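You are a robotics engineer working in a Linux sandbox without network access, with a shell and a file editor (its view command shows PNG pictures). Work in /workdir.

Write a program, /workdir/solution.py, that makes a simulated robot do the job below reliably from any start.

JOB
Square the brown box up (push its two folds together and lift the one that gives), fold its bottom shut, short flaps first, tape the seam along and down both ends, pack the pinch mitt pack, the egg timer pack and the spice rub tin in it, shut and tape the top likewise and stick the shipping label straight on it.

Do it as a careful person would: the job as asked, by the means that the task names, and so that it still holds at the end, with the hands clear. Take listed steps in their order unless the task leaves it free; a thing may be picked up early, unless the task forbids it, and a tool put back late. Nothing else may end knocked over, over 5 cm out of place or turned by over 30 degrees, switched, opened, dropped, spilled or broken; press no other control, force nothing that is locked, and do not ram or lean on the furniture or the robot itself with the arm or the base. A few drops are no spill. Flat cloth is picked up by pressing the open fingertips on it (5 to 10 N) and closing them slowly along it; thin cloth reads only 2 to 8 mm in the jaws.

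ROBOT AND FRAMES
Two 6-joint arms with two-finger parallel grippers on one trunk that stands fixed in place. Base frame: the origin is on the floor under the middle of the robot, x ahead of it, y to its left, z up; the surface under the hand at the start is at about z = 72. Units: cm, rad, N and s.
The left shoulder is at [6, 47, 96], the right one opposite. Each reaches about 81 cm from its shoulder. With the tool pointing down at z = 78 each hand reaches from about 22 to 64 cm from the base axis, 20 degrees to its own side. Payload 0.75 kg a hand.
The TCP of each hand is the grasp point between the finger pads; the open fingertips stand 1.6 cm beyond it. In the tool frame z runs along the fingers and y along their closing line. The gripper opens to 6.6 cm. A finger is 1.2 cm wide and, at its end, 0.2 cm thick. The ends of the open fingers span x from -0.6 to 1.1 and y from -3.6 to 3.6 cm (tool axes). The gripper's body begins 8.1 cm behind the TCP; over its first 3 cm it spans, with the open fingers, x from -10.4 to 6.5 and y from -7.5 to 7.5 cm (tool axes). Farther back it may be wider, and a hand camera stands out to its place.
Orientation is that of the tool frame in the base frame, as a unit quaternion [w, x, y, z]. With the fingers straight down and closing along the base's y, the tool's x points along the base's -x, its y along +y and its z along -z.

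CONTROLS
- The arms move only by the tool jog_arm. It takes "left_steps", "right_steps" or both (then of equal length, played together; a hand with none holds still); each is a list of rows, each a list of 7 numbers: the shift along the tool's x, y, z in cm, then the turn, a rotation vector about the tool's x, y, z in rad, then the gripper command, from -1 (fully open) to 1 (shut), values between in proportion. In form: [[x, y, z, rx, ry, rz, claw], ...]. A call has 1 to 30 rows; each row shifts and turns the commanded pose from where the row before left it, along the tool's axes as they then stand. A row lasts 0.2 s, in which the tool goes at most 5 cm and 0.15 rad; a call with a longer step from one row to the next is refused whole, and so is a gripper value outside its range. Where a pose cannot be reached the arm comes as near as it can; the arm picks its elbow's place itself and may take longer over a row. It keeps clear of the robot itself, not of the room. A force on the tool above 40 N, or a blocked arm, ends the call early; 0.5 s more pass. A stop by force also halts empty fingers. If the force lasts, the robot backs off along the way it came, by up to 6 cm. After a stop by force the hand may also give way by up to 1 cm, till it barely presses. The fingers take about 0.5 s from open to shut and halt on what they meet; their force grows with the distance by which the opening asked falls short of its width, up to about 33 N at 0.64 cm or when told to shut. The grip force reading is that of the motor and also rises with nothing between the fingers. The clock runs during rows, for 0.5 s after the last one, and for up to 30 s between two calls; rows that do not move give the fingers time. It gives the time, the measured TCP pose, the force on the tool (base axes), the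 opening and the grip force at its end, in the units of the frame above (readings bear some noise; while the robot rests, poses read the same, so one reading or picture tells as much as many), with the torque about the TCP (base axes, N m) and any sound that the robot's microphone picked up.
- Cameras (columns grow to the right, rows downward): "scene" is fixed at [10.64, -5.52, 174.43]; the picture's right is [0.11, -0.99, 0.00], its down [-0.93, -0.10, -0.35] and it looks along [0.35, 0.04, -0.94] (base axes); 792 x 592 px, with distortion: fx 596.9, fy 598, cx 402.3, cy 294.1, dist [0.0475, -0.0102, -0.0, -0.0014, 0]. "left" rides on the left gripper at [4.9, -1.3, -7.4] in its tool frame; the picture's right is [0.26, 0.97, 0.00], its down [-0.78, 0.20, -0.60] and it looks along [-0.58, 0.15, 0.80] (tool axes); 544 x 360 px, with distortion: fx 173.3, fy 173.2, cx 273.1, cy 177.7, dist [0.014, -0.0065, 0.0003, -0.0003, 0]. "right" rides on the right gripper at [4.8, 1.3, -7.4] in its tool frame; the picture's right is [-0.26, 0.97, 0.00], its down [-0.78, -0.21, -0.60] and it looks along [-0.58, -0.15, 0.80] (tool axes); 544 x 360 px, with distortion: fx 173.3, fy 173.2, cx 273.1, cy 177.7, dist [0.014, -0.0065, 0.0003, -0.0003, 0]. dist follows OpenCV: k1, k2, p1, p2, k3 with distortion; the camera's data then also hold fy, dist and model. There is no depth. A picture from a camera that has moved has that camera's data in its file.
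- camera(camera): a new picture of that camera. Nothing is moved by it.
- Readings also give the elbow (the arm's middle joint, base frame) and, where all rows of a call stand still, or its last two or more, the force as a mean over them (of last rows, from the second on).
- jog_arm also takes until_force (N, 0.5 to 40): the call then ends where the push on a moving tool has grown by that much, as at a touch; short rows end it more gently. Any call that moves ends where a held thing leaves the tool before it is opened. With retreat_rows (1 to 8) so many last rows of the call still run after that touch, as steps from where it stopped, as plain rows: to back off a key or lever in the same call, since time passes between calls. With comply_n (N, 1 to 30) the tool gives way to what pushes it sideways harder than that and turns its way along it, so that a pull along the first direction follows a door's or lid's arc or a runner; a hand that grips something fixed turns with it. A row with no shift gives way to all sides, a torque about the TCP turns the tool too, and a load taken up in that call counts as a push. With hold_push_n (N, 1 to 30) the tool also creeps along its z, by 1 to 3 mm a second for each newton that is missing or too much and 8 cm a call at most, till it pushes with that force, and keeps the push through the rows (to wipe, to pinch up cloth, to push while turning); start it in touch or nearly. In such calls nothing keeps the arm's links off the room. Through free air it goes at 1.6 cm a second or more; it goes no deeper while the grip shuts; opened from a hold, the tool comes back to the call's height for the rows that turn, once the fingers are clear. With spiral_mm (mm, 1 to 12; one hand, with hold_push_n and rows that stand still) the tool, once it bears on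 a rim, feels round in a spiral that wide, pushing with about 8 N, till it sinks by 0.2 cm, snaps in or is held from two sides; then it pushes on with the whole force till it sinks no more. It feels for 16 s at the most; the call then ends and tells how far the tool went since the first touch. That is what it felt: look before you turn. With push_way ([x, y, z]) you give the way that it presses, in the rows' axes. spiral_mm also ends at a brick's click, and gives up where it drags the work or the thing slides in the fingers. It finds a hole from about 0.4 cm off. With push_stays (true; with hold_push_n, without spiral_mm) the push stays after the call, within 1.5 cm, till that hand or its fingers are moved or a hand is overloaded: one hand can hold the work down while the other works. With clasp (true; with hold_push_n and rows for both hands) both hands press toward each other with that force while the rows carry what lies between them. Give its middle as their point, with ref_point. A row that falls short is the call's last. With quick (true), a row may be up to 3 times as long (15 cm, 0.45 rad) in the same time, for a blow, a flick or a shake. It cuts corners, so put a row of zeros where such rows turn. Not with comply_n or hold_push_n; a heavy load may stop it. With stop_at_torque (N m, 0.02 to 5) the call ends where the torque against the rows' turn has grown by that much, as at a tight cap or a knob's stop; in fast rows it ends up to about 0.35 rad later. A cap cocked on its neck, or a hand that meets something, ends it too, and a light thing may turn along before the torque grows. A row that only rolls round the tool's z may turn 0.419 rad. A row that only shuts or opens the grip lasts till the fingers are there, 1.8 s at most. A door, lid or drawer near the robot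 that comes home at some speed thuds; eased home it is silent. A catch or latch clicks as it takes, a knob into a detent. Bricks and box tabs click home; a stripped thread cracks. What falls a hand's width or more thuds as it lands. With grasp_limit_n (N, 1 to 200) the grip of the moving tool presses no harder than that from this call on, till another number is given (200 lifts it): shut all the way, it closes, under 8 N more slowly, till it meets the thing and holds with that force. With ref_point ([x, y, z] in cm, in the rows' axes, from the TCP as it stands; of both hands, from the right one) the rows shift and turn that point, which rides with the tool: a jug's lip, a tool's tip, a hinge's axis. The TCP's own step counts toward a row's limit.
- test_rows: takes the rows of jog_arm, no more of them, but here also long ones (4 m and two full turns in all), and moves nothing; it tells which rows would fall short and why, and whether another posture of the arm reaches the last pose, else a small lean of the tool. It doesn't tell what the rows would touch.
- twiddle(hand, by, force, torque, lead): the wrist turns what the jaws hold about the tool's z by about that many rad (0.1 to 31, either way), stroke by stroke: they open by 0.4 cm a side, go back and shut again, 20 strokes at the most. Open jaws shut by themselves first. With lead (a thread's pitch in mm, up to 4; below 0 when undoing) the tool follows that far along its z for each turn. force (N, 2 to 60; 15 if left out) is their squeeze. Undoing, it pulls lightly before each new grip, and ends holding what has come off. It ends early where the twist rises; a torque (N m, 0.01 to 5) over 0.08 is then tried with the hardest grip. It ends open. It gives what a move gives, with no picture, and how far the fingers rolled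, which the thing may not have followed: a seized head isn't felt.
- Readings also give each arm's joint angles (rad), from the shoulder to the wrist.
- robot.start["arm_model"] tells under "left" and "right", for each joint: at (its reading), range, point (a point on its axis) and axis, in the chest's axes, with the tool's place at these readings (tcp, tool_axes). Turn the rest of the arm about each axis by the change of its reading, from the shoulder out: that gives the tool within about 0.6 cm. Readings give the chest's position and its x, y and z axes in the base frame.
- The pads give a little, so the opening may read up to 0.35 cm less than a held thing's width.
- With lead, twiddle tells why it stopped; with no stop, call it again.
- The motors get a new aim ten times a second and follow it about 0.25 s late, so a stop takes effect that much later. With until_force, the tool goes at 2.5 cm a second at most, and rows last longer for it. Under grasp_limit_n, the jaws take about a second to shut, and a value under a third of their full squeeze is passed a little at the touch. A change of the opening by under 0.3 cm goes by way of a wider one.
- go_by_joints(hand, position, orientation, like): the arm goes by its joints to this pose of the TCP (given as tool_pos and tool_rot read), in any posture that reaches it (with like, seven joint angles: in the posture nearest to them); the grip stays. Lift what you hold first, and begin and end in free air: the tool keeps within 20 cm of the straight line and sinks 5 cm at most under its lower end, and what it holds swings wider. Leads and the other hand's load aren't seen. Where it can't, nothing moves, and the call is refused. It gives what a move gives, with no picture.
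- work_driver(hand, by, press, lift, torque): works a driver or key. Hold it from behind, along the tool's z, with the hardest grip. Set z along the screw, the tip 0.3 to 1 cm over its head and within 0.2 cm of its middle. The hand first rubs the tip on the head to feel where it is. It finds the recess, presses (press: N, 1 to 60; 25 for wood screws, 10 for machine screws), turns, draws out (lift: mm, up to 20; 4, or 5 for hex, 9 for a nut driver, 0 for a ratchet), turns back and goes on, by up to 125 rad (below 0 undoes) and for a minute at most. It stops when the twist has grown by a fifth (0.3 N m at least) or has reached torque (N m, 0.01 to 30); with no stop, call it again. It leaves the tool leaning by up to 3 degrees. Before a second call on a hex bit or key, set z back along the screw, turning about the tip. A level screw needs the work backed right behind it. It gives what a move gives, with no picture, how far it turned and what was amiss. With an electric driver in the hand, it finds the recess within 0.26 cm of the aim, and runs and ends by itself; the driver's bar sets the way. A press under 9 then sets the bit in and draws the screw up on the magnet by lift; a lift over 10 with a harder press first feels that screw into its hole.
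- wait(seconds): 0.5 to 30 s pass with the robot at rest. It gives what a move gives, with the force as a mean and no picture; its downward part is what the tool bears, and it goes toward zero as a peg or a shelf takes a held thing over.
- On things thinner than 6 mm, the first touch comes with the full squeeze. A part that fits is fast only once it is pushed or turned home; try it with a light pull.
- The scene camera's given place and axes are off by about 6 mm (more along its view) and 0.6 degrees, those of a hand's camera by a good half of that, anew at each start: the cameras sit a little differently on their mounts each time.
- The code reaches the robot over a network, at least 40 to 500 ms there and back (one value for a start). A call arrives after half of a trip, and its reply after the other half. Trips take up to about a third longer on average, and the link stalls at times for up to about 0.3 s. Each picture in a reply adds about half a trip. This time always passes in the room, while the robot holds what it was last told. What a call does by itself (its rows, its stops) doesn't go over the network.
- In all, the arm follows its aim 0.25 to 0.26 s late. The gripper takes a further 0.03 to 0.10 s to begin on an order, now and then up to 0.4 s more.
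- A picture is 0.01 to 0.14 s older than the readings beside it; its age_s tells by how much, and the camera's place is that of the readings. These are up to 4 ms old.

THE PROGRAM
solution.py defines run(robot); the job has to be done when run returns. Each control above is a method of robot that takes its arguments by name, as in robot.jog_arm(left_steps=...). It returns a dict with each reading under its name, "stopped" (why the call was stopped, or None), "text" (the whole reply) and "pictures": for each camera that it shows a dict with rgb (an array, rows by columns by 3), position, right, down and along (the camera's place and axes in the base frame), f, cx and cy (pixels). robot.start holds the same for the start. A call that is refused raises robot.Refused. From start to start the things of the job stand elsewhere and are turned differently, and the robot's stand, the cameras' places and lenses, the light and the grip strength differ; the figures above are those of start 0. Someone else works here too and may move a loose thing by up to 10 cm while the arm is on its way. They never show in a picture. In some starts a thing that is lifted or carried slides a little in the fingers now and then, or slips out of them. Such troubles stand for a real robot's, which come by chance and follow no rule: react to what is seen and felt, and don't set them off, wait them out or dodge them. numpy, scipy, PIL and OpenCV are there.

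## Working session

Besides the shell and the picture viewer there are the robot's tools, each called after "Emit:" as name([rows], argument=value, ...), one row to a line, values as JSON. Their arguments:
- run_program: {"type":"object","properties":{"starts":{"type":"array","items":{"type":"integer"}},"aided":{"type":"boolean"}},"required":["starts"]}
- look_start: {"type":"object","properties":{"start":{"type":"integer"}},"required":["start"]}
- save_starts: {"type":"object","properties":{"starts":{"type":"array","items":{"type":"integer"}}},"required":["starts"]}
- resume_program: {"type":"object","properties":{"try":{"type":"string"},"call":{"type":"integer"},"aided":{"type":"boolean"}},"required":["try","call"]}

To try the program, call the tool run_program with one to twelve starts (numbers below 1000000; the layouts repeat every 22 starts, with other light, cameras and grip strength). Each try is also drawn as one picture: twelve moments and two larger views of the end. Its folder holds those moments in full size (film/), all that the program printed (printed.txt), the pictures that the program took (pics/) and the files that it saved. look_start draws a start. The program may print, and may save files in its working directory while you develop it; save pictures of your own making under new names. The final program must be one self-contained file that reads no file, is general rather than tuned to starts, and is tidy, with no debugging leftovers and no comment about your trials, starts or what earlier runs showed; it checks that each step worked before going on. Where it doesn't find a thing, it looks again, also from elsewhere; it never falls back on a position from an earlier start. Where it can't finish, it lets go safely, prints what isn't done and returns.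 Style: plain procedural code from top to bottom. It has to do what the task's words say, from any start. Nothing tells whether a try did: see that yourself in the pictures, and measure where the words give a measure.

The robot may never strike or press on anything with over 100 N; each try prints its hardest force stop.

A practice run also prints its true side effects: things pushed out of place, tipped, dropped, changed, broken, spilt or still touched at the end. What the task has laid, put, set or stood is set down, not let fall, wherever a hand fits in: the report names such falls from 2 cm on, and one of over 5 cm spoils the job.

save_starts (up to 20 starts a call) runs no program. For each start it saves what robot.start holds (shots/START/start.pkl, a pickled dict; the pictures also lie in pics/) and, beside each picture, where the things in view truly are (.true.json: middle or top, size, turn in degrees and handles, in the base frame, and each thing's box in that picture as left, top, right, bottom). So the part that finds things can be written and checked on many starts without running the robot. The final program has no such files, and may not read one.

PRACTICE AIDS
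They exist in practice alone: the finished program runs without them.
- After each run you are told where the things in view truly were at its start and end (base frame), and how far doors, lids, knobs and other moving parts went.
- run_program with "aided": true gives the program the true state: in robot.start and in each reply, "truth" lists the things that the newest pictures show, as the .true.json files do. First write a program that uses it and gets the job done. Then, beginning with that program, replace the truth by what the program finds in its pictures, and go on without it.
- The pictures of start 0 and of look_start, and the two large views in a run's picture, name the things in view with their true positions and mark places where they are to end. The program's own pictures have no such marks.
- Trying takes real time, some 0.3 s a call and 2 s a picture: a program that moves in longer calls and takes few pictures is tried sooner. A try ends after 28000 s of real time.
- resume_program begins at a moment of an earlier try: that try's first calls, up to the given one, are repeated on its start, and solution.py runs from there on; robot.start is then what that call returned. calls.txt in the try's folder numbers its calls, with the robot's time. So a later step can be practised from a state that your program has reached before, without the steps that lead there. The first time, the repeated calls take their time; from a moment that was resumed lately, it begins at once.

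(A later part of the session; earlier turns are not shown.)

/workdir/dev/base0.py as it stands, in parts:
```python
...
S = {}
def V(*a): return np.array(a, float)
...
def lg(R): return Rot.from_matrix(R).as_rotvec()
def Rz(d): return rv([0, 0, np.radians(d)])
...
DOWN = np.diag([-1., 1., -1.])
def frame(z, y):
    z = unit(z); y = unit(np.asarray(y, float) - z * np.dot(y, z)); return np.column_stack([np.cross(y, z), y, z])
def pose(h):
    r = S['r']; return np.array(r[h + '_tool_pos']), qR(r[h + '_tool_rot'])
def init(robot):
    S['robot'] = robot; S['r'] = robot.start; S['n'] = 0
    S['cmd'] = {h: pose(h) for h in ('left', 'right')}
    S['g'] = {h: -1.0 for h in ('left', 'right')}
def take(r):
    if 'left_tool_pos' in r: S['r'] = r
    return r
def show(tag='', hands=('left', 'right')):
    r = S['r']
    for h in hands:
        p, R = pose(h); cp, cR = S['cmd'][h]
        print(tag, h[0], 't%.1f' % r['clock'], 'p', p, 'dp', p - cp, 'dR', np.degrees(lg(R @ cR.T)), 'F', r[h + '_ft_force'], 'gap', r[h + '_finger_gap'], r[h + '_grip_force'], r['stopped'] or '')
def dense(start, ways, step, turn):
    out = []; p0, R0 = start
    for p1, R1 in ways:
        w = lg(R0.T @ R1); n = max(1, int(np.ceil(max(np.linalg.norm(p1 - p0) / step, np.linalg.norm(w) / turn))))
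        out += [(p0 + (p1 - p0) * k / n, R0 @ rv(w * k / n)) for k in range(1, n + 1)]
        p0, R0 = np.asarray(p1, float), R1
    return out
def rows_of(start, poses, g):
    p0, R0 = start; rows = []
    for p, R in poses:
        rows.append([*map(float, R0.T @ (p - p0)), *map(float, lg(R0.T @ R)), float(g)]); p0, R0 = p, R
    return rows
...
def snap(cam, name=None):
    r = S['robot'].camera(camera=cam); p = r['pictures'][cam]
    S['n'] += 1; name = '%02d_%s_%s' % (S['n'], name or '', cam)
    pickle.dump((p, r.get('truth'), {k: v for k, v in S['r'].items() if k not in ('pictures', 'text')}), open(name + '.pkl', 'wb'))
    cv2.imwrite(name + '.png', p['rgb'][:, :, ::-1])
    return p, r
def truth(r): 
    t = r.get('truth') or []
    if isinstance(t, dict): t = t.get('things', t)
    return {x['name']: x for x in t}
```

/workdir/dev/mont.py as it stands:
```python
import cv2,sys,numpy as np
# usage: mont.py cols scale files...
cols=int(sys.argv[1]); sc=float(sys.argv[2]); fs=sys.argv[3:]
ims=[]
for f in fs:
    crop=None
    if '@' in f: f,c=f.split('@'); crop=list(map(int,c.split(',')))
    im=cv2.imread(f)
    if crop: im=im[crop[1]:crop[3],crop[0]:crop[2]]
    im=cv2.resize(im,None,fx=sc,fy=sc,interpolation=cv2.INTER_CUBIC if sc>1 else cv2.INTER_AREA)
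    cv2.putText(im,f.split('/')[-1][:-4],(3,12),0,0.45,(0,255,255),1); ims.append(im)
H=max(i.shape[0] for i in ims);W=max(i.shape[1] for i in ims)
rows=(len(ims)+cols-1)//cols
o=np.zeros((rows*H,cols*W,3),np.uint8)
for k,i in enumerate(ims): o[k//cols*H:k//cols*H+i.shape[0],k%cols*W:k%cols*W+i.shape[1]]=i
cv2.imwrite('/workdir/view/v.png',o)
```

View /workdir/view/v.png

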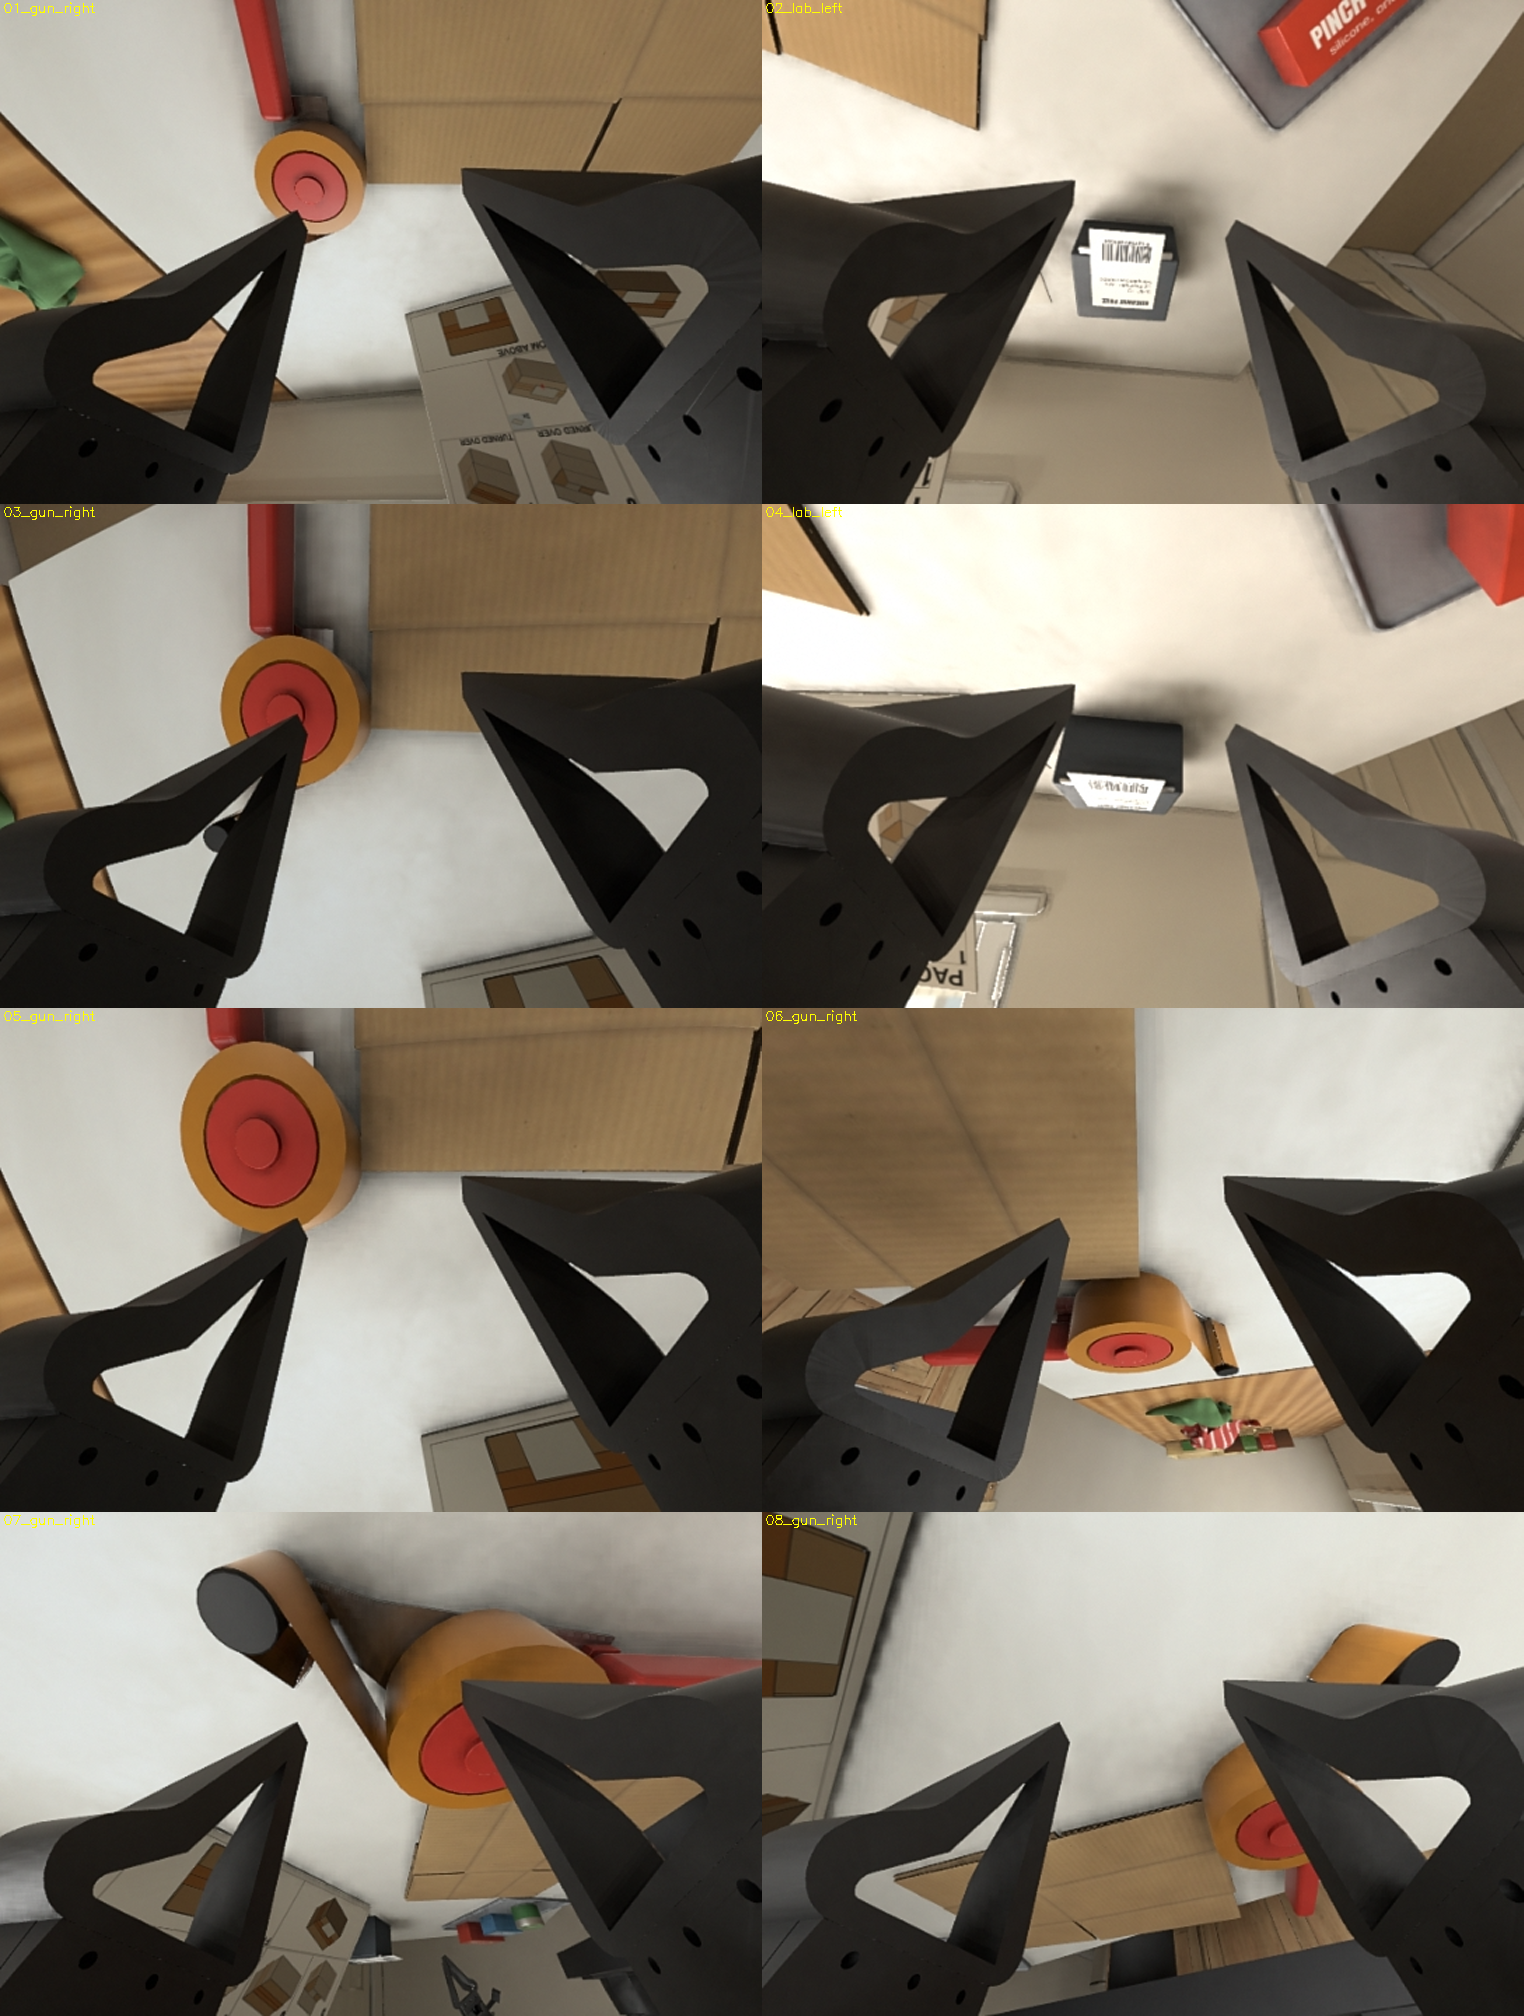

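```bash
cd /workdir; cat > dev/kin.py <<'E'
SIDE = {'left': -1.0, 'right': 1.0}
UPPER, FORE, HAND, CRANK = 30.59, 30.0, 19.97, 0.1974
QLO = V(-3.05, -1.81, 0.035, -3.05, -1.83, -3.05)
QHI = V(3.05, 1.22, 3.10, 3.05, 2.19, 3.05)
def rz(a): c, s = np.cos(a), np.sin(a); return np.array([[c, -s, 0], [s, c, 0], [0, 0, 1]])
def ry(a): c, s = np.cos(a), np.sin(a); return np.array([[c, 0, s], [0, 1, 0], [-s, 0, c]])
def shoulder(h): return V(6, -47 * SIDE[h], 96)
def fk(h, q, links=False):
    s = SIDE[h]; A = rz(s * q[0])
    elbow = shoulder(h) + A @ ry(q[1] + CRANK)[:, 2] * UPPER
    B = A @ ry(q[1] + q[2]); wrist = elbow + B[:, 2] * FORE
    R = B @ rz(s * q[3]) @ ry(q[4]) @ rz(s * q[5]); p = wrist + R[:, 2] * HAND
    return (p, R, elbow, wrist) if links else (p, R)
def wrap(a): return (a + np.pi) % (2 * np.pi) - np.pi
def ik_all(h, p, R):
    s = SIDE[h]; w = p - R[:, 2] * HAND - shoulder(h); d = np.linalg.norm(w)
    if d > UPPER + FORE - 0.02 or d < 5: return []
    az = np.arctan2(w[1], w[0]); lean = np.arctan2(np.hypot(w[0], w[1]), w[2])
    a = np.arccos((UPPER ** 2 + d * d - FORE ** 2) / (2 * UPPER * d)); b = np.arccos((FORE ** 2 + d * d - UPPER ** 2) / (2 * FORE * d))
    q1 = lean - a - CRANK; M = (rz(az) @ ry(lean + b)).T @ R
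    t = np.arccos(np.clip(M[2, 2], -1, 1)); u = np.arctan2(M[1, 2], M[0, 2]); v = np.arctan2(M[2, 1], -M[2, 0])
    return [V(s * az, q1, lean + b - q1, s * wrap(u + k), t * g, s * wrap(v + k)) for k, g in ((0, 1), (np.pi, -1))]
def ik(h, p, R, near):
    c = ik_all(h, p, R)
    if not c: return None
    return min([near + wrap(q - near) for q in c], key=lambda q: np.abs(q - near).sum())
def joints(h): return np.delete(np.array(S['r'][h + '_joint angles']), 2)
E
cat > dev/t_kin.py <<'E'
exec(open('dev/base0.py').read()); exec(open('dev/kin.py').read())
import glob
for f in sorted(glob.glob('runs/004_start0/0*.pkl'))[::2]:
    p,t,r=pickle.load(open(f,'rb')); S['r']=r
    for h in ('left','right'):
        q=joints(h); P,R=fk(h,q); p0,R0=pose(h); print(h,P-p0,np.degrees(lg(R@R0.T)), ik(h,p0,R0,q)-q)
print(ik_all('left',V(56,15,92),DOWN))
def proj(c,P):
    d=np.asarray(P,float)-c['position']; x=d@c['right']/(d@c['along']); y=d@c['down']/(d@c['along'])
    k1,k2,p1,p2,k3=c['dist']; r2=x*x+y*y; f=1+k1*r2+k2*r2*r2
    return np.stack([c['cx']+c['f']*(x*f+2*p1*x*y+p2*(r2+2*x*x)),c['cy']+c['fy']*(y*f+p1*(r2+2*y*y)+2*p2*x*y)],-1)
out=[]
for s,c0,yaw in ((6,(44,-47),0),(10,(44,-47),0),(14,(40,-47),0),(2,(40,-47),0)):
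    c=pickle.load(open(f'shots/{s}/start.pkl','rb'))['pictures']['scene']
    u,v=np.meshgrid(np.arange(-24,24,1/16),np.arange(12,-12,-1/16))
    P=np.stack([u+c0[0],v+c0[1],u*0+77.4],-1); m=proj(c,P).astype(np.float32)
    im=cv2.remap(c['rgb'][:,:,::-1].copy(),m[...,0],m[...,1],cv2.INTER_CUBIC)
    for k in range(0,49,4): cv2.line(im,(k*16,0),(k*16,6),(255,0,0))
    out.append(im)
cv2.imwrite('view/v.png',np.vstack([np.hstack(out[:2]),np.hstack(out[2:])]))
E
python3 dev/t_kin.py
```

```text
Traceback (most recent call last):
  File "/workdir/dev/t_kin.py", line 6, in <module>
    q=joints(h); P,R=fk(h,q); p0,R0=pose(h); print(h,P-p0,np.degrees(lg(R@R0.T)), ik(h,p0,R0,q)-q)
                                                                                  ~~~~~~~~~~~~~^~
TypeError: unsupported operand type(s) for -: 'NoneType' and 'float'
```

View /workdir/view/v.png

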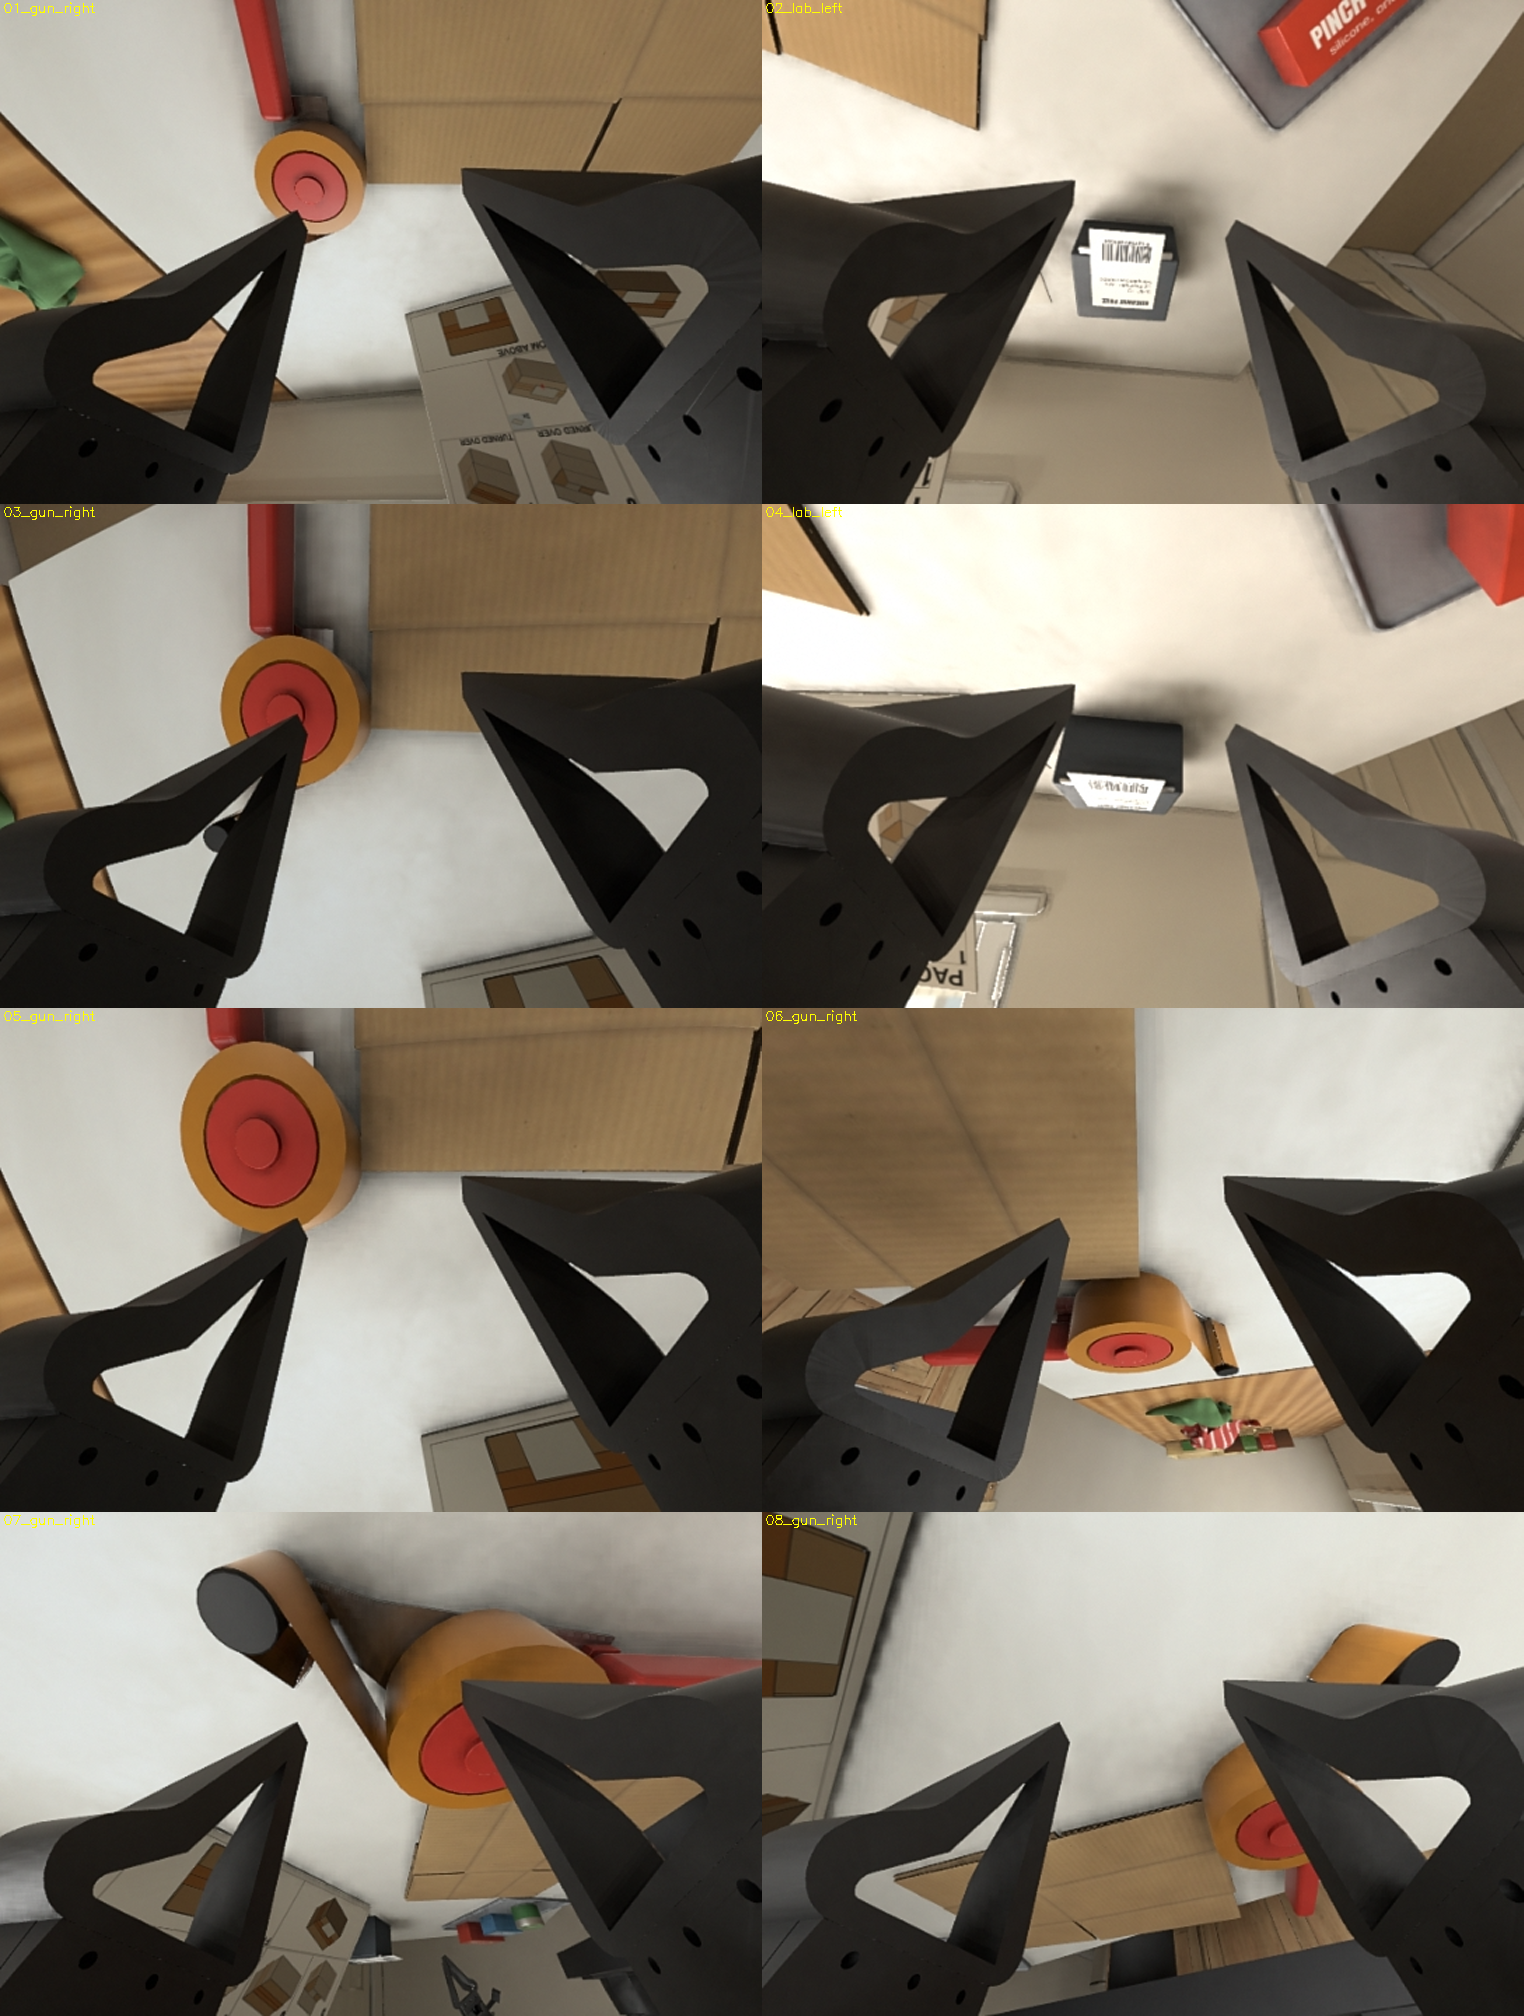

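```bash
cd /workdir; sed -i 's/ik(h,p0,R0,q)-q)/q, ik(h,p0,R0,q))/' dev/t_kin.py; python3 dev/t_kin.py
```

```text
left [ 0.01 -0.01 -0.09] [ 0.01 -0.01 -0.03] [0.58 1.07 0.24 0.   1.83 0.58] None
right [ 0.04 -0.01  0.  ] [-0.02 -0.1   0.16] [ 0.27  0.16  1.81 -0.    1.19  0.27] [ 0.27  0.16  1.81 -0.    1.19  0.27]
left [-0.   -0.05 -0.01] [ 0.03  0.03 -0.03] [ 0.71  0.69  1.46 -0.54  0.68  1.07] [ 0.71  0.69  1.46 -0.54  0.68  1.07]
right [-0.01  0.02 -0.02] [-0.08 -0.02  0.06] [0.17 0.77 1.16 0.09 1.73 0.16] [0.17 0.77 1.16 0.09 1.73 0.16]
left [-0.04 -0.   -0.1 ] [ 0.11  0.12 -0.03] [ 0.71  0.69  1.46 -0.54  0.68  1.07] [ 0.71  0.69  1.46 -0.54  0.68  1.07]
right [-0.01  0.04 -0.07] [0.03 0.13 0.07] [0.15 0.87 1.   0.07 1.72 0.14] [0.15 0.87 1.   0.07 1.71 0.15]
left [ 0.02 -0.07 -0.01] [ 0.06 -0.04 -0.11] [ 0.71  0.68  1.46 -0.54  0.68  1.07] [ 0.71  0.68  1.47 -0.54  0.68  1.07]
right [ 0.04 -0.02  0.02] [-0.1  -0.06  0.11] [-0.15  0.57  1.65  0.22  0.95 -1.85] [-0.15  0.57  1.65  0.22  0.96 -1.85]
left [ 0.03 -0.04  0.02] [-0.05 -0.12 -0.  ] [ 0.71  0.68  1.46 -0.54  0.68  1.07] [ 0.71  0.68  1.46 -0.54  0.68  1.07]
right [ 0.03  0.03 -0.05] [-0.03 -0.14  0.06] [ 0.07  0.85  1.06  0.01  1.24 -2.72] [ 0.07  0.85  1.06  0.01  1.25 -2.72]
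[]
```

View /workdir/view/v.png

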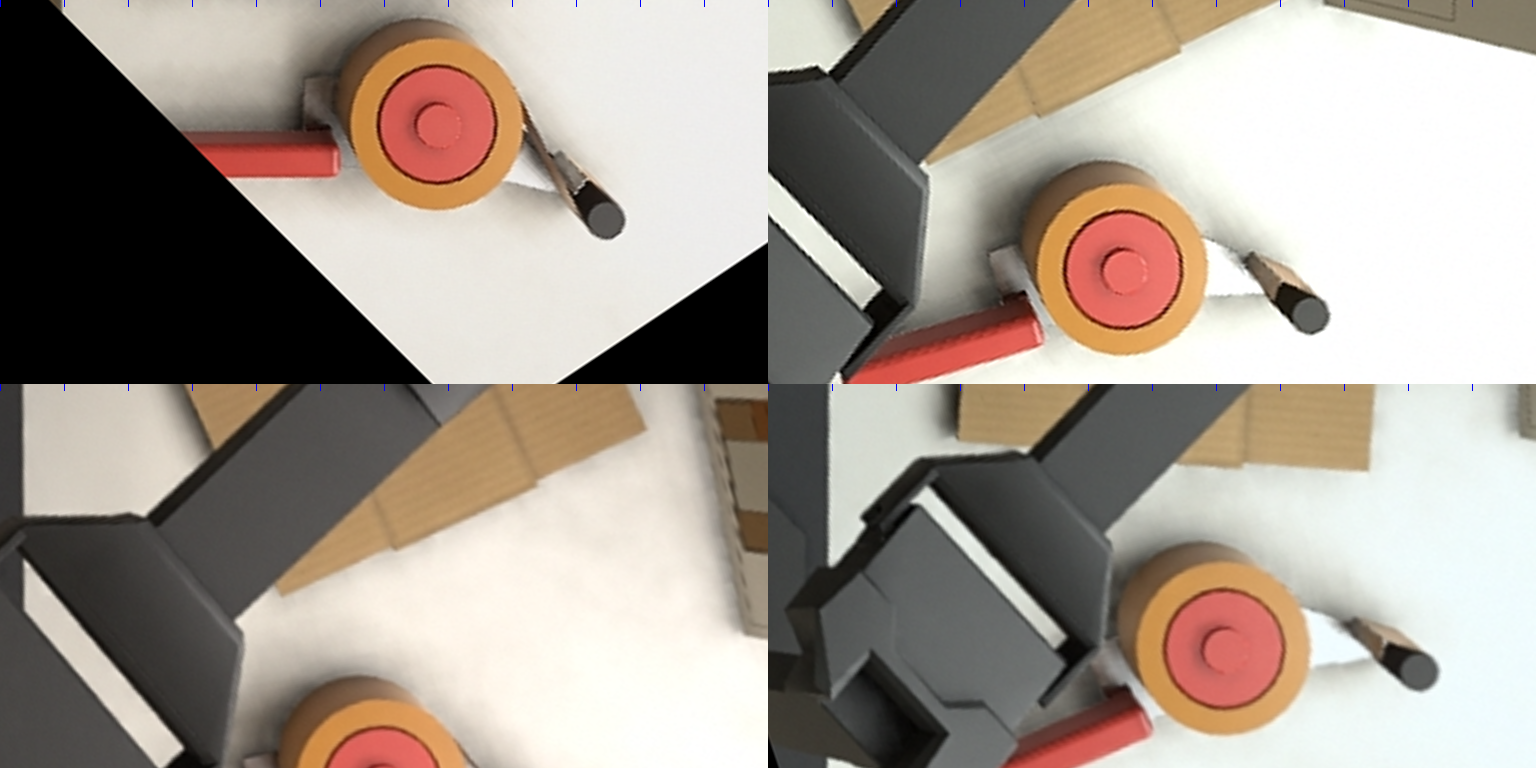

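```bash
cd /workdir
cat > dev/base1.py <<'E'
def plan(h, poses, q):
    worst = 0; out = []
    for p, R in poses:
        n = ik(h, p, R, q)
        if n is None: print('PLAN unreachable', h, p); return None
        if (n < QLO).any() or (n > QHI).any(): print('PLAN limit', h, p, n); return None
        if np.abs(n - q).max() > 0.5: print('PLAN jump', h, p, q, n)
        q = n; out.append(n)
    return out
def go(left=None, right=None, gl=None, gr=None, step=4.0, turn=0.13, hold=0, **kw):
    P = {}
    for h, w, g in (('left', left, gl), ('right', right, gr)):
        if g is not None: S['g'][h] = g
        if w is None and g is None: continue
        if w is None: w = [S['cmd'][h]]
        if isinstance(w, tuple): w = [w]
        P[h] = dense(S['cmd'][h], w, step, turn)
        if plan(h, P[h], joints(h)) is None: raise RuntimeError('plan')
    n = max(len(v) for v in P.values()) + hold
    for h in P: P[h] += [P[h][-1]] * (n - len(P[h]))
    for i in range(0, n, 30):
        a = {h + '_steps': rows_of(S['cmd'][h], P[h][i:i + 30], S['g'][h]) for h in P}
        r = take(S['robot'].jog_arm(**a, **kw))
        for h in P: S['cmd'][h] = P[h][i:i + 30][-1]
        extra = [l for l in r['text'].split('\n') if not l.startswith(('clock', 'left_', 'right_', 'chest', 'left joints', 'right joints', 'truth'))]
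        if extra: print('  TXT', extra)
        S.setdefault('log', []).append(({h: S['cmd'][h] for h in S['cmd']}, {k: v for k, v in r.items() if k not in ('pictures', 'text')}))
        if r['stopped']:
            for h in P: S['cmd'][h] = pose(h)
            break
    return r
def jpath(h, p, R, flip=None):
    q0 = ik(h, *S['cmd'][h], joints(h))
    c = [q for q in ik_all(h, p, R) if (q > QLO).all() and (q < QHI).all()]
    q1 = min(c, key=lambda q: np.abs(q - q0).sum()) if flip is None else [q for q in c if np.sign(q[4]) == flip][0]
    n = int(np.abs(q1 - q0).max() / 0.1) + 1
    return [fk(h, q0 + (q1 - q0) * k / n) for k in range(1, n + 1)]
def gcmd(gap): return 1 - 2 * gap / 6.6
def tip(p, R, y=0.0, x=0.0): return (p - R @ V(x, y, 1.6), R)
def state(tag, cam='scene'):
    p, r = snap(cam, tag); T = truth(r)
    o = ' '.join('%s:%.0f' % (''.join(w[0] for w in n.split()[2:]), t['now']) for n, t in sorted(T.items()) if 'now' in t)
    b = T.get('brown box'); print('#', tag, 't%.0f' % r['clock'], o, '|', b and (b['centre'], b['yaw'], b['tilt']))
    return T
def dump(): pickle.dump(S.get('log'), open('log.pkl', 'wb'))
UP = V(0, 0, 1)
E
cat > dev/e2.py <<'E'
def run(robot):
    init(robot)
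    b = truth(robot.start)['brown box']; o = V(*b['centre'][:2], 72.0); ex = Rz(b['yaw'])[:, 0]; ey = np.cross(UP, ex)
    def tl(d, t): return frame(-UP * np.cos(np.radians(t)) + d * np.sin(np.radians(t)), np.cross(UP, d))
    RL, RR = tl(ex, 25), tl(-ex, 20)
    L0 = o - ex * 14; R0 = o + ex * 29.5
    go(left=tip(L0 + UP * 8, RL), right=tip(R0 + UP * 9, RR), gl=gcmd(3), gr=gcmd(3), hold=1); show('above')
    go(left=tip(L0 + UP * 3, RL), right=tip(R0 + UP * 3, RR), step=2, hold=2); show('low')
    state('low'); snap('left'); snap('right')
    for z in (1.5, 0.5, -0.5, -1):
        go(left=tip(L0 + UP * z, RL), right=tip(R0 + UP * z, RR), step=1, hold=2); show('z%.1f' % z)
    go(left=tip(o - ex * 11.7 - UP * 0.5, RL), right=tip(o + ex * 27.3 - UP * 0.5, RR), step=0.5, hold=2); show('push')
    state('push')
    for a0, a1 in ((0, 15), (15, 40), (40, 70), (70, 95)):
        go(right=[tip(o + ex * 12.3 + 15 * (ex * np.cos(a) + UP * np.sin(a)), RR) for a in np.radians(np.arange(a0 + 5, a1 + 1, 5))], step=1, hold=2); show('arc%d' % a1)
        state('arc%d' % a1)
    p, R = S['cmd']['right']
    go(right=(p + ex * 5, R), step=1, hold=2); state('back5')
    go(right=(p + ex * 12 + UP * 6, R), step=1, hold=2); state('back')
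    robot.wait(seconds=10); state('wait')
    dump()
E
cat dev/base0.py dev/kin.py dev/base1.py dev/e2.py > solution.py
```

```text
(no output)
```

Emit:
run_program(starts=[3], aided=true)

```text
start 3: the program crashed; ended at 6 s after 3 calls; force stops 0; side effects: none; picture: runs/005_start3/film.png
truly, at the start (base frame, cm): brown box middle [39.9, -10.8, 72.2], turned -73.0 degrees; pinch mitt pack middle [47.4, 15.0, 74.4], turned 37.0 degrees; brown box inside top [35.6, -12.2, 80.3], turned -73.0 degrees; egg timer pack middle [41.5, 21.8, 74.2], turned 41.0 degrees; spice rub tin middle [35.5, 28.8, 74.4], turned 41.0 degrees; shipping label middle [66.6, 18.4, 79.5], turned -83.0 degrees; brown box left bottom flap middle [30.3, -9.6, 72.8], turned to 0.0 degrees (shut 90.0, open 0.0); prize tray middle [41.5, 21.8, 72.4], turned 41.0 degrees; brown box left wall middle [38.7, -7.0, 72.8], turned to 2.0 degrees (shut 90.0, open 0.0); brown box front bottom flap middle [31.2, -13.6, 72.2], turned to 0.0 degrees (shut 90.0, open 0.0); brown box left top flap middle [47.0, -4.4, 72.8], turned to 0.0 degrees (shut 90.0, open 0.0); brown box front top flap middle [48.6, -8.1, 72.2], turned to 0.0 degrees (shut 90.0, open 0.0); brown box back bottom flap middle [35.9, -28.8, 73.1], turned to 0.0 degrees (shut 90.0, open 0.0); brown box back wall middle [44.7, -26.1, 73.1], turned to 178.0 degrees (shut 90.0, open 0.0); brown box back top flap middle [53.4, -23.4, 73.1], turned to 0.0 degrees (shut 90.0, open 0.0); brown box right bottom flap middle [37.5, -32.5, 72.5], turned to -0.0 degrees (shut 90.0, open 0.0)
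truly, at the end (base frame, cm): brown box middle [39.9, -10.8, 72.2], turned -73.0 degrees; pinch mitt pack middle [47.4, 15.0, 74.4], turned 37.0 degrees; brown box inside top [35.6, -12.2, 80.3], turned -73.0 degrees; egg timer pack middle [41.5, 21.8, 74.2], turned 41.0 degrees; spice rub tin middle [35.5, 28.8, 74.4], turned 41.0 degrees; shipping label middle [66.6, 18.4, 79.5], turned -83.0 degrees; red tape gun middle [42.4, -49.1, 74.9], turned -6.0 degrees; brown box right wall middle [45.9, -29.9, 72.5], turned to 2.0 degrees (shut 90.0, open 0.0); brown box left wall middle [38.7, -7.0, 72.8], turned to 2.0 degrees (shut 90.0, open 0.0); brown box right top flap middle [54.2, -27.3, 72.5], turned to -0.0 degrees (shut 90.0, open 0.0); brown box right bottom flap middle [37.5, -32.5, 72.5], turned to -0.0 degrees (shut 90.0, open 0.0); brown box left top flap middle [47.0, -4.4, 72.8], turned to 0.0 degrees (shut 90.0, open 0.0); brown box left bottom flap middle [30.3, -9.6, 72.8], turned to 0.0 degrees (shut 90.0, open 0.0); brown box back wall middle [44.7, -26.1, 73.1], turned to 178.0 degrees (shut 90.0, open 0.0); brown box back top flap middle [53.4, -23.4, 73.1], turned to 0.0 degrees (shut 90.0, open 0.0); brown box back bottom flap middle [35.9, -28.8, 73.1], turned to 0.0 degrees (shut 90.0, open 0.0)
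truly, parts that move: brown box left bottom flap turns from 90 (shut) to 0 (open) degrees: 0 at the start, 0 to 0 on the way, 0 at the end; brown box left wall turns from 90 (shut) to 0 (open) degrees: 2 at the start, 2 to 2 on the way, 2 at the end; brown box front bottom flap turns from 90 (shut) to 0 (open) degrees: 0 at the start, 0 to 0 on the way, 0 at the end; brown box left top flap turns from 90 (shut) to 0 (open) degrees: 0 at the start, 0 to 0 on the way, 0 at the end; brown box front top flap turns from 90 (shut) to 0 (open) degrees: 0 at the start, 0 to 0 on the way, 0 at the end; brown box back bottom flap turns from 90 (shut) to 0 (open) degrees: 0 at the start, 0 to 0 on the way, 0 at the end; brown box back wall turns from 90 (shut) to 0 (open) degrees: 178 at the start, 178 to 178 on the way, 178 at the end; brown box back top flap turns from 90 (shut) to 0 (open) degrees: 0 at the start, 0 to 0 on the way, 0 at the end
above l t3.9 p [35.63  3.61 81.52] dp [0.02 0.38 0.07] dR [ 0.49 -0.02  0.26] F [-6.9, 8.8, 3.7] gap 3.03 0.0 
above r t3.9 p [ 48.5  -39.2   82.37] dp [-0.18  0.33 -0.13] dR [ 0.66  0.03 -0.26] F [-12.3, 0.0, 1.2] gap 3.0 0.0 
low l t5.8 p [35.81  3.35 76.93] dp [0.2  0.12 0.48] dR [ 0.1  -0.31  0.32] F [-2.4, 1.7, 6.0] gap 3.03 0.0 
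low r t5.8 p [ 48.73 -39.21  76.91] dp [0.05 0.32 0.41] dR [ 0.78 -0.08  0.07] F [3.6, -0.4, 4.9] gap 3.0 0.0 
Traceback (most recent call last):
  File "solution.py", line 153, in run
    state('low'); snap('left'); snap('right')
    ~~~~~^^^^^^^
  File "solution.py", line 141, in state
    b = T.get('brown box'); print('#', tag, 't%.0f' % r['clock'], o, '|', b and (b['centre'], b['yaw'], b['tilt']))
                                                      ~^^^^^^^^^
KeyError: 'clock'
```

```bash
cd /workdir; sed -i "s/'t%.0f' % r\['clock'\], o,/'t%.0f' % S['r']['clock'], o,/" dev/base1.py; cat dev/base0.py dev/kin.py dev/base1.py dev/e2.py > solution.py
```

```text
(no output)
```

Emit:
run_program(starts=[3], aided=true)

```text
start 3: the program ran to its end; ended at 48 s after 25 calls; force stops 3, the hardest at 40 N; side effects: none; picture: runs/006_start3/film.png
truly, at the start (base frame, cm): brown box middle [39.9, -10.8, 72.2], turned -73.0 degrees; pinch mitt pack middle [47.4, 15.0, 74.4], turned 37.0 degrees; brown box inside top [35.6, -12.2, 80.3], turned -73.0 degrees; egg timer pack middle [41.5, 21.8, 74.2], turned 41.0 degrees; spice rub tin middle [35.5, 28.8, 74.4], turned 41.0 degrees; shipping label middle [66.6, 18.4, 79.5], turned -83.0 degrees; brown box left bottom flap middle [30.3, -9.6, 72.8], turned to 0.0 degrees (shut 90.0, open 0.0); prize tray middle [41.5, 21.8, 72.4], turned 41.0 degrees; brown box left wall middle [38.7, -7.0, 72.8], turned to 2.0 degrees (shut 90.0, open 0.0); brown box front bottom flap middle [31.2, -13.6, 72.2], turned to 0.0 degrees (shut 90.0, open 0.0); brown box left top flap middle [47.0, -4.4, 72.8], turned to 0.0 degrees (shut 90.0, open 0.0); brown box front top flap middle [48.6,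 -8.1, 72.2], turned to 0.0 degrees (shut 90.0, open 0.0); brown box back bottom flap middle [35.9, -28.8, 73.1], turned to 0.0 degrees (shut 90.0, open 0.0); brown box back wall middle [44.7, -26.1, 73.1], turned to 178.0 degrees (shut 90.0, open 0.0); brown box back top flap middle [53.4, -23.4, 73.1], turned to 0.0 degrees (shut 90.0, open 0.0); brown box right bottom flap middle [37.5, -32.5, 72.5], turned to -0.0 degrees (shut 90.0, open 0.0)
truly, at the end (base frame, cm): brown box middle [39.8, -10.0, 72.2], turned -74.0 degrees; pinch mitt pack middle [47.4, 15.0, 74.4], turned 37.0 degrees; brown box inside top [35.5, -11.3, 80.3], turned -74.0 degrees; egg timer pack middle [41.5, 21.8, 74.2], turned 41.0 degrees; spice rub tin middle [35.5, 28.8, 74.4], turned 41.0 degrees; shipping label middle [66.6, 18.4, 79.5], turned -83.0 degrees; brown box left wall middle [38.7, -6.2, 72.8], turned to 2.0 degrees (shut 90.0, open 0.0); brown box left bottom flap middle [30.3, -8.6, 72.8], turned to 0.0 degrees (shut 90.0, open 0.0); brown box left top flap middle [47.1, -3.8, 72.8], turned to 0.0 degrees (shut 90.0, open 0.0); brown box front bottom flap middle [31.0, -12.6, 72.2], turned to 0.0 degrees (shut 90.0, open 0.0); brown box front top flap middle [48.6, -7.5, 72.2], turned to 0.0 degrees (shut 90.0, open 0.0); prize tray middle [41.5, 21.8, 72.4], turned 41.0 degrees; brown box right wall middle [45.3, -29.3, 72.5], turned to 2.0 degrees (shut 90.0, open 0.0); brown box back wall middle [44.2, -25.4, 73.1], turned to 178.0 degrees (shut 90.0, open 0.0); brown box right top flap middle [53.7, -26.9, 72.5], turned to -0.0 degrees (shut 90.0, open 0.0); brown box right bottom flap middle [36.9, -31.7, 72.5], turned to -0.0 degrees (shut 90.0, open 0.0)
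truly, parts that move: brown box left bottom flap turns from 90 (shut) to 0 (open) degrees: 0 at the start, 0 to 0 on the way, 0 at the end; brown box left wall turns from 90 (shut) to 0 (open) degrees: 2 at the start, 2 to 2 on the way, 2 at the end; brown box front bottom flap turns from 90 (shut) to 0 (open) degrees: 0 at the start, 0 to 0 on the way, 0 at the end; brown box left top flap turns from 90 (shut) to 0 (open) degrees: 0 at the start, 0 to 0 on the way, 0 at the end; brown box front top flap turns from 90 (shut) to 0 (open) degrees: 0 at the start, 0 to 0 on the way, 0 at the end; brown box back bottom flap turns from 90 (shut) to 0 (open) degrees: 0 at the start, 0 to 0 on the way, 0 at the end; brown box back wall turns from 90 (shut) to 0 (open) degrees: 178 at the start, 178 to 178 on the way, 178 at the end; brown box back top flap turns from 90 (shut) to 0 (open) degrees: 0 at the start, 0 to 0 on the way, 0 at the end
[-4.5, 9.1, 11.5] gap 3.49 1.5 stopped in row 6 (left hand): the force on the tool passed its limit at 40 N (the readings are from after the stop); the commanded pose is now the measured one
push r t14.8 p [ 48.68 -38.08  73.62] dp [0. 0. 0.] dR [0. 0. 0.] F [-2.1, -0.3, 6.0] gap 3.02 0.7 stopped in row 6 (left hand): the force on the tool passed its limit at 40 N (the readings are from after the stop); the commanded pose is now the measured one
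# push t15 bbf:0 btf:0 bw:178 lbf:0 ltf:0 lw:2 rbf:-0 rtf:-0 rw:2 | ([39.8, -10.8, 72.2], -73.0, 0)
  TXT ['stops so far: 3, the hardest at 40 N']
arc15 l t17.7 p [36.34  2.55 74.23] dp [-0.13  0.02  0.02] dR [-0.32  0.44  0.31] F [2.7, -3.2, 2.5] gap 3.24 0.8 
arc15 r t17.7 p [ 47.86 -37.14  76.7 ] dp [-0.03 -0.2  -0.69] dR [-0.11  0.29 -0.01] F [11.5, -1.2, -7.3] gap 3.02 0.0 
# arc15 t18 btf:0 bw:178 fbf:0 lbf:0 ltf:0 lw:2 rbf:-0 rtf:-0 rw:2 | ([39.8, -10.0, 72.2], -74.0, 0)
  TXT ['stops so far: 3, the hardest at 40 N']
arc40 l t21.4 p [36.33  2.56 74.24] dp [-0.14  0.03  0.03] dR [-0.41  0.37  0.41] F [2.7, -2.2, 2.4] gap 3.18 1.1 
arc40 r t21.4 p [ 47.1  -34.22  82.58] dp [ 0.08 -0.15 -0.57] dR [-0.12  0.28  0.06] F [12.4, 2.1, -7.0] gap 3.02 0.0 
# arc40 t21 btf:0 bw:178 fbf:0 ftf:0 lbf:0 ltf:0 lw:2 rbf:-0 rtf:-0 rw:2 | ([39.8, -10.0, 72.2], -74.0, 0)
  TXT ['stops so far: 3, the hardest at 40 N']
arc70 l t25.5 p [36.33  2.56 74.24] dp [-0.14  0.03  0.03] dR [-0.41  0.37  0.41] F [1.1, -0.7, 0.5] gap 3.2 0.1 
arc70 r t25.5 p [ 44.78 -28.35  86.68] dp [-0.38 -0.36 -0.92] dR [-0.72  1.03  0.05] F [0.5, 0.0, -8.0] gap 3.02 0.1 
# arc70 t26 bbf:0 btf:0 bw:178 fbf:0 ftf:0 lbf:0 ltf:0 lw:2 rbf:-0 rw:2 | ([39.8, -10.0, 72.2], -74.0, 0)
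  TXT ['stops so far: 3, the hardest at 40 N']
arc95 l t29.2 p [36.32  2.56 74.24] dp [-0.15  0.03  0.03] dR [-0.41  0.37  0.41] F [0.4, -1.7, 1.4] gap 3.2 0.1 
arc95 r t29.2 p [ 42.98 -22.21  87.87] dp [-0.29 -0.37 -0.58] dR [-0.8   0.5   0.13] F [-4.8, -3.1, -1.7] gap 3.02 0.1 
# arc95 t29 bbf:0 btf:0 bw:178 fbf:0 ftf:0 lbf:0 ltf:0 lw:2 rbf:-0 rtf:-0 rw:2 | ([39.8, -10.0, 72.2], -74.0, 0)
  TXT ['stops so far: 3, the hardest at 40 N']
# back5 t32 bbf:0 btf:0 bw:178 fbf:0 ftf:0 lbf:0 ltf:0 lw:2 rtf:-0 rw:2 | ([39.8, -10.0, 72.2], -74.0, 0)
  TXT ['stops so far: 3, the hardest at 40 N']
# back t36 bw:178 fbf:0 ftf:0 lbf:0 ltf:0 lw:2 rbf:-0 rtf:-0 rw:2 | ([39.8, -10.0, 72.2], -74.0, 0)
# wait t36 bw:178 fbf:0 ftf:0 lbf:0 ltf:0 lw:2 rbf:-0 rtf:-0 rw:2 | ([39.8, -10.0, 72.2], -74.0, 0)
```

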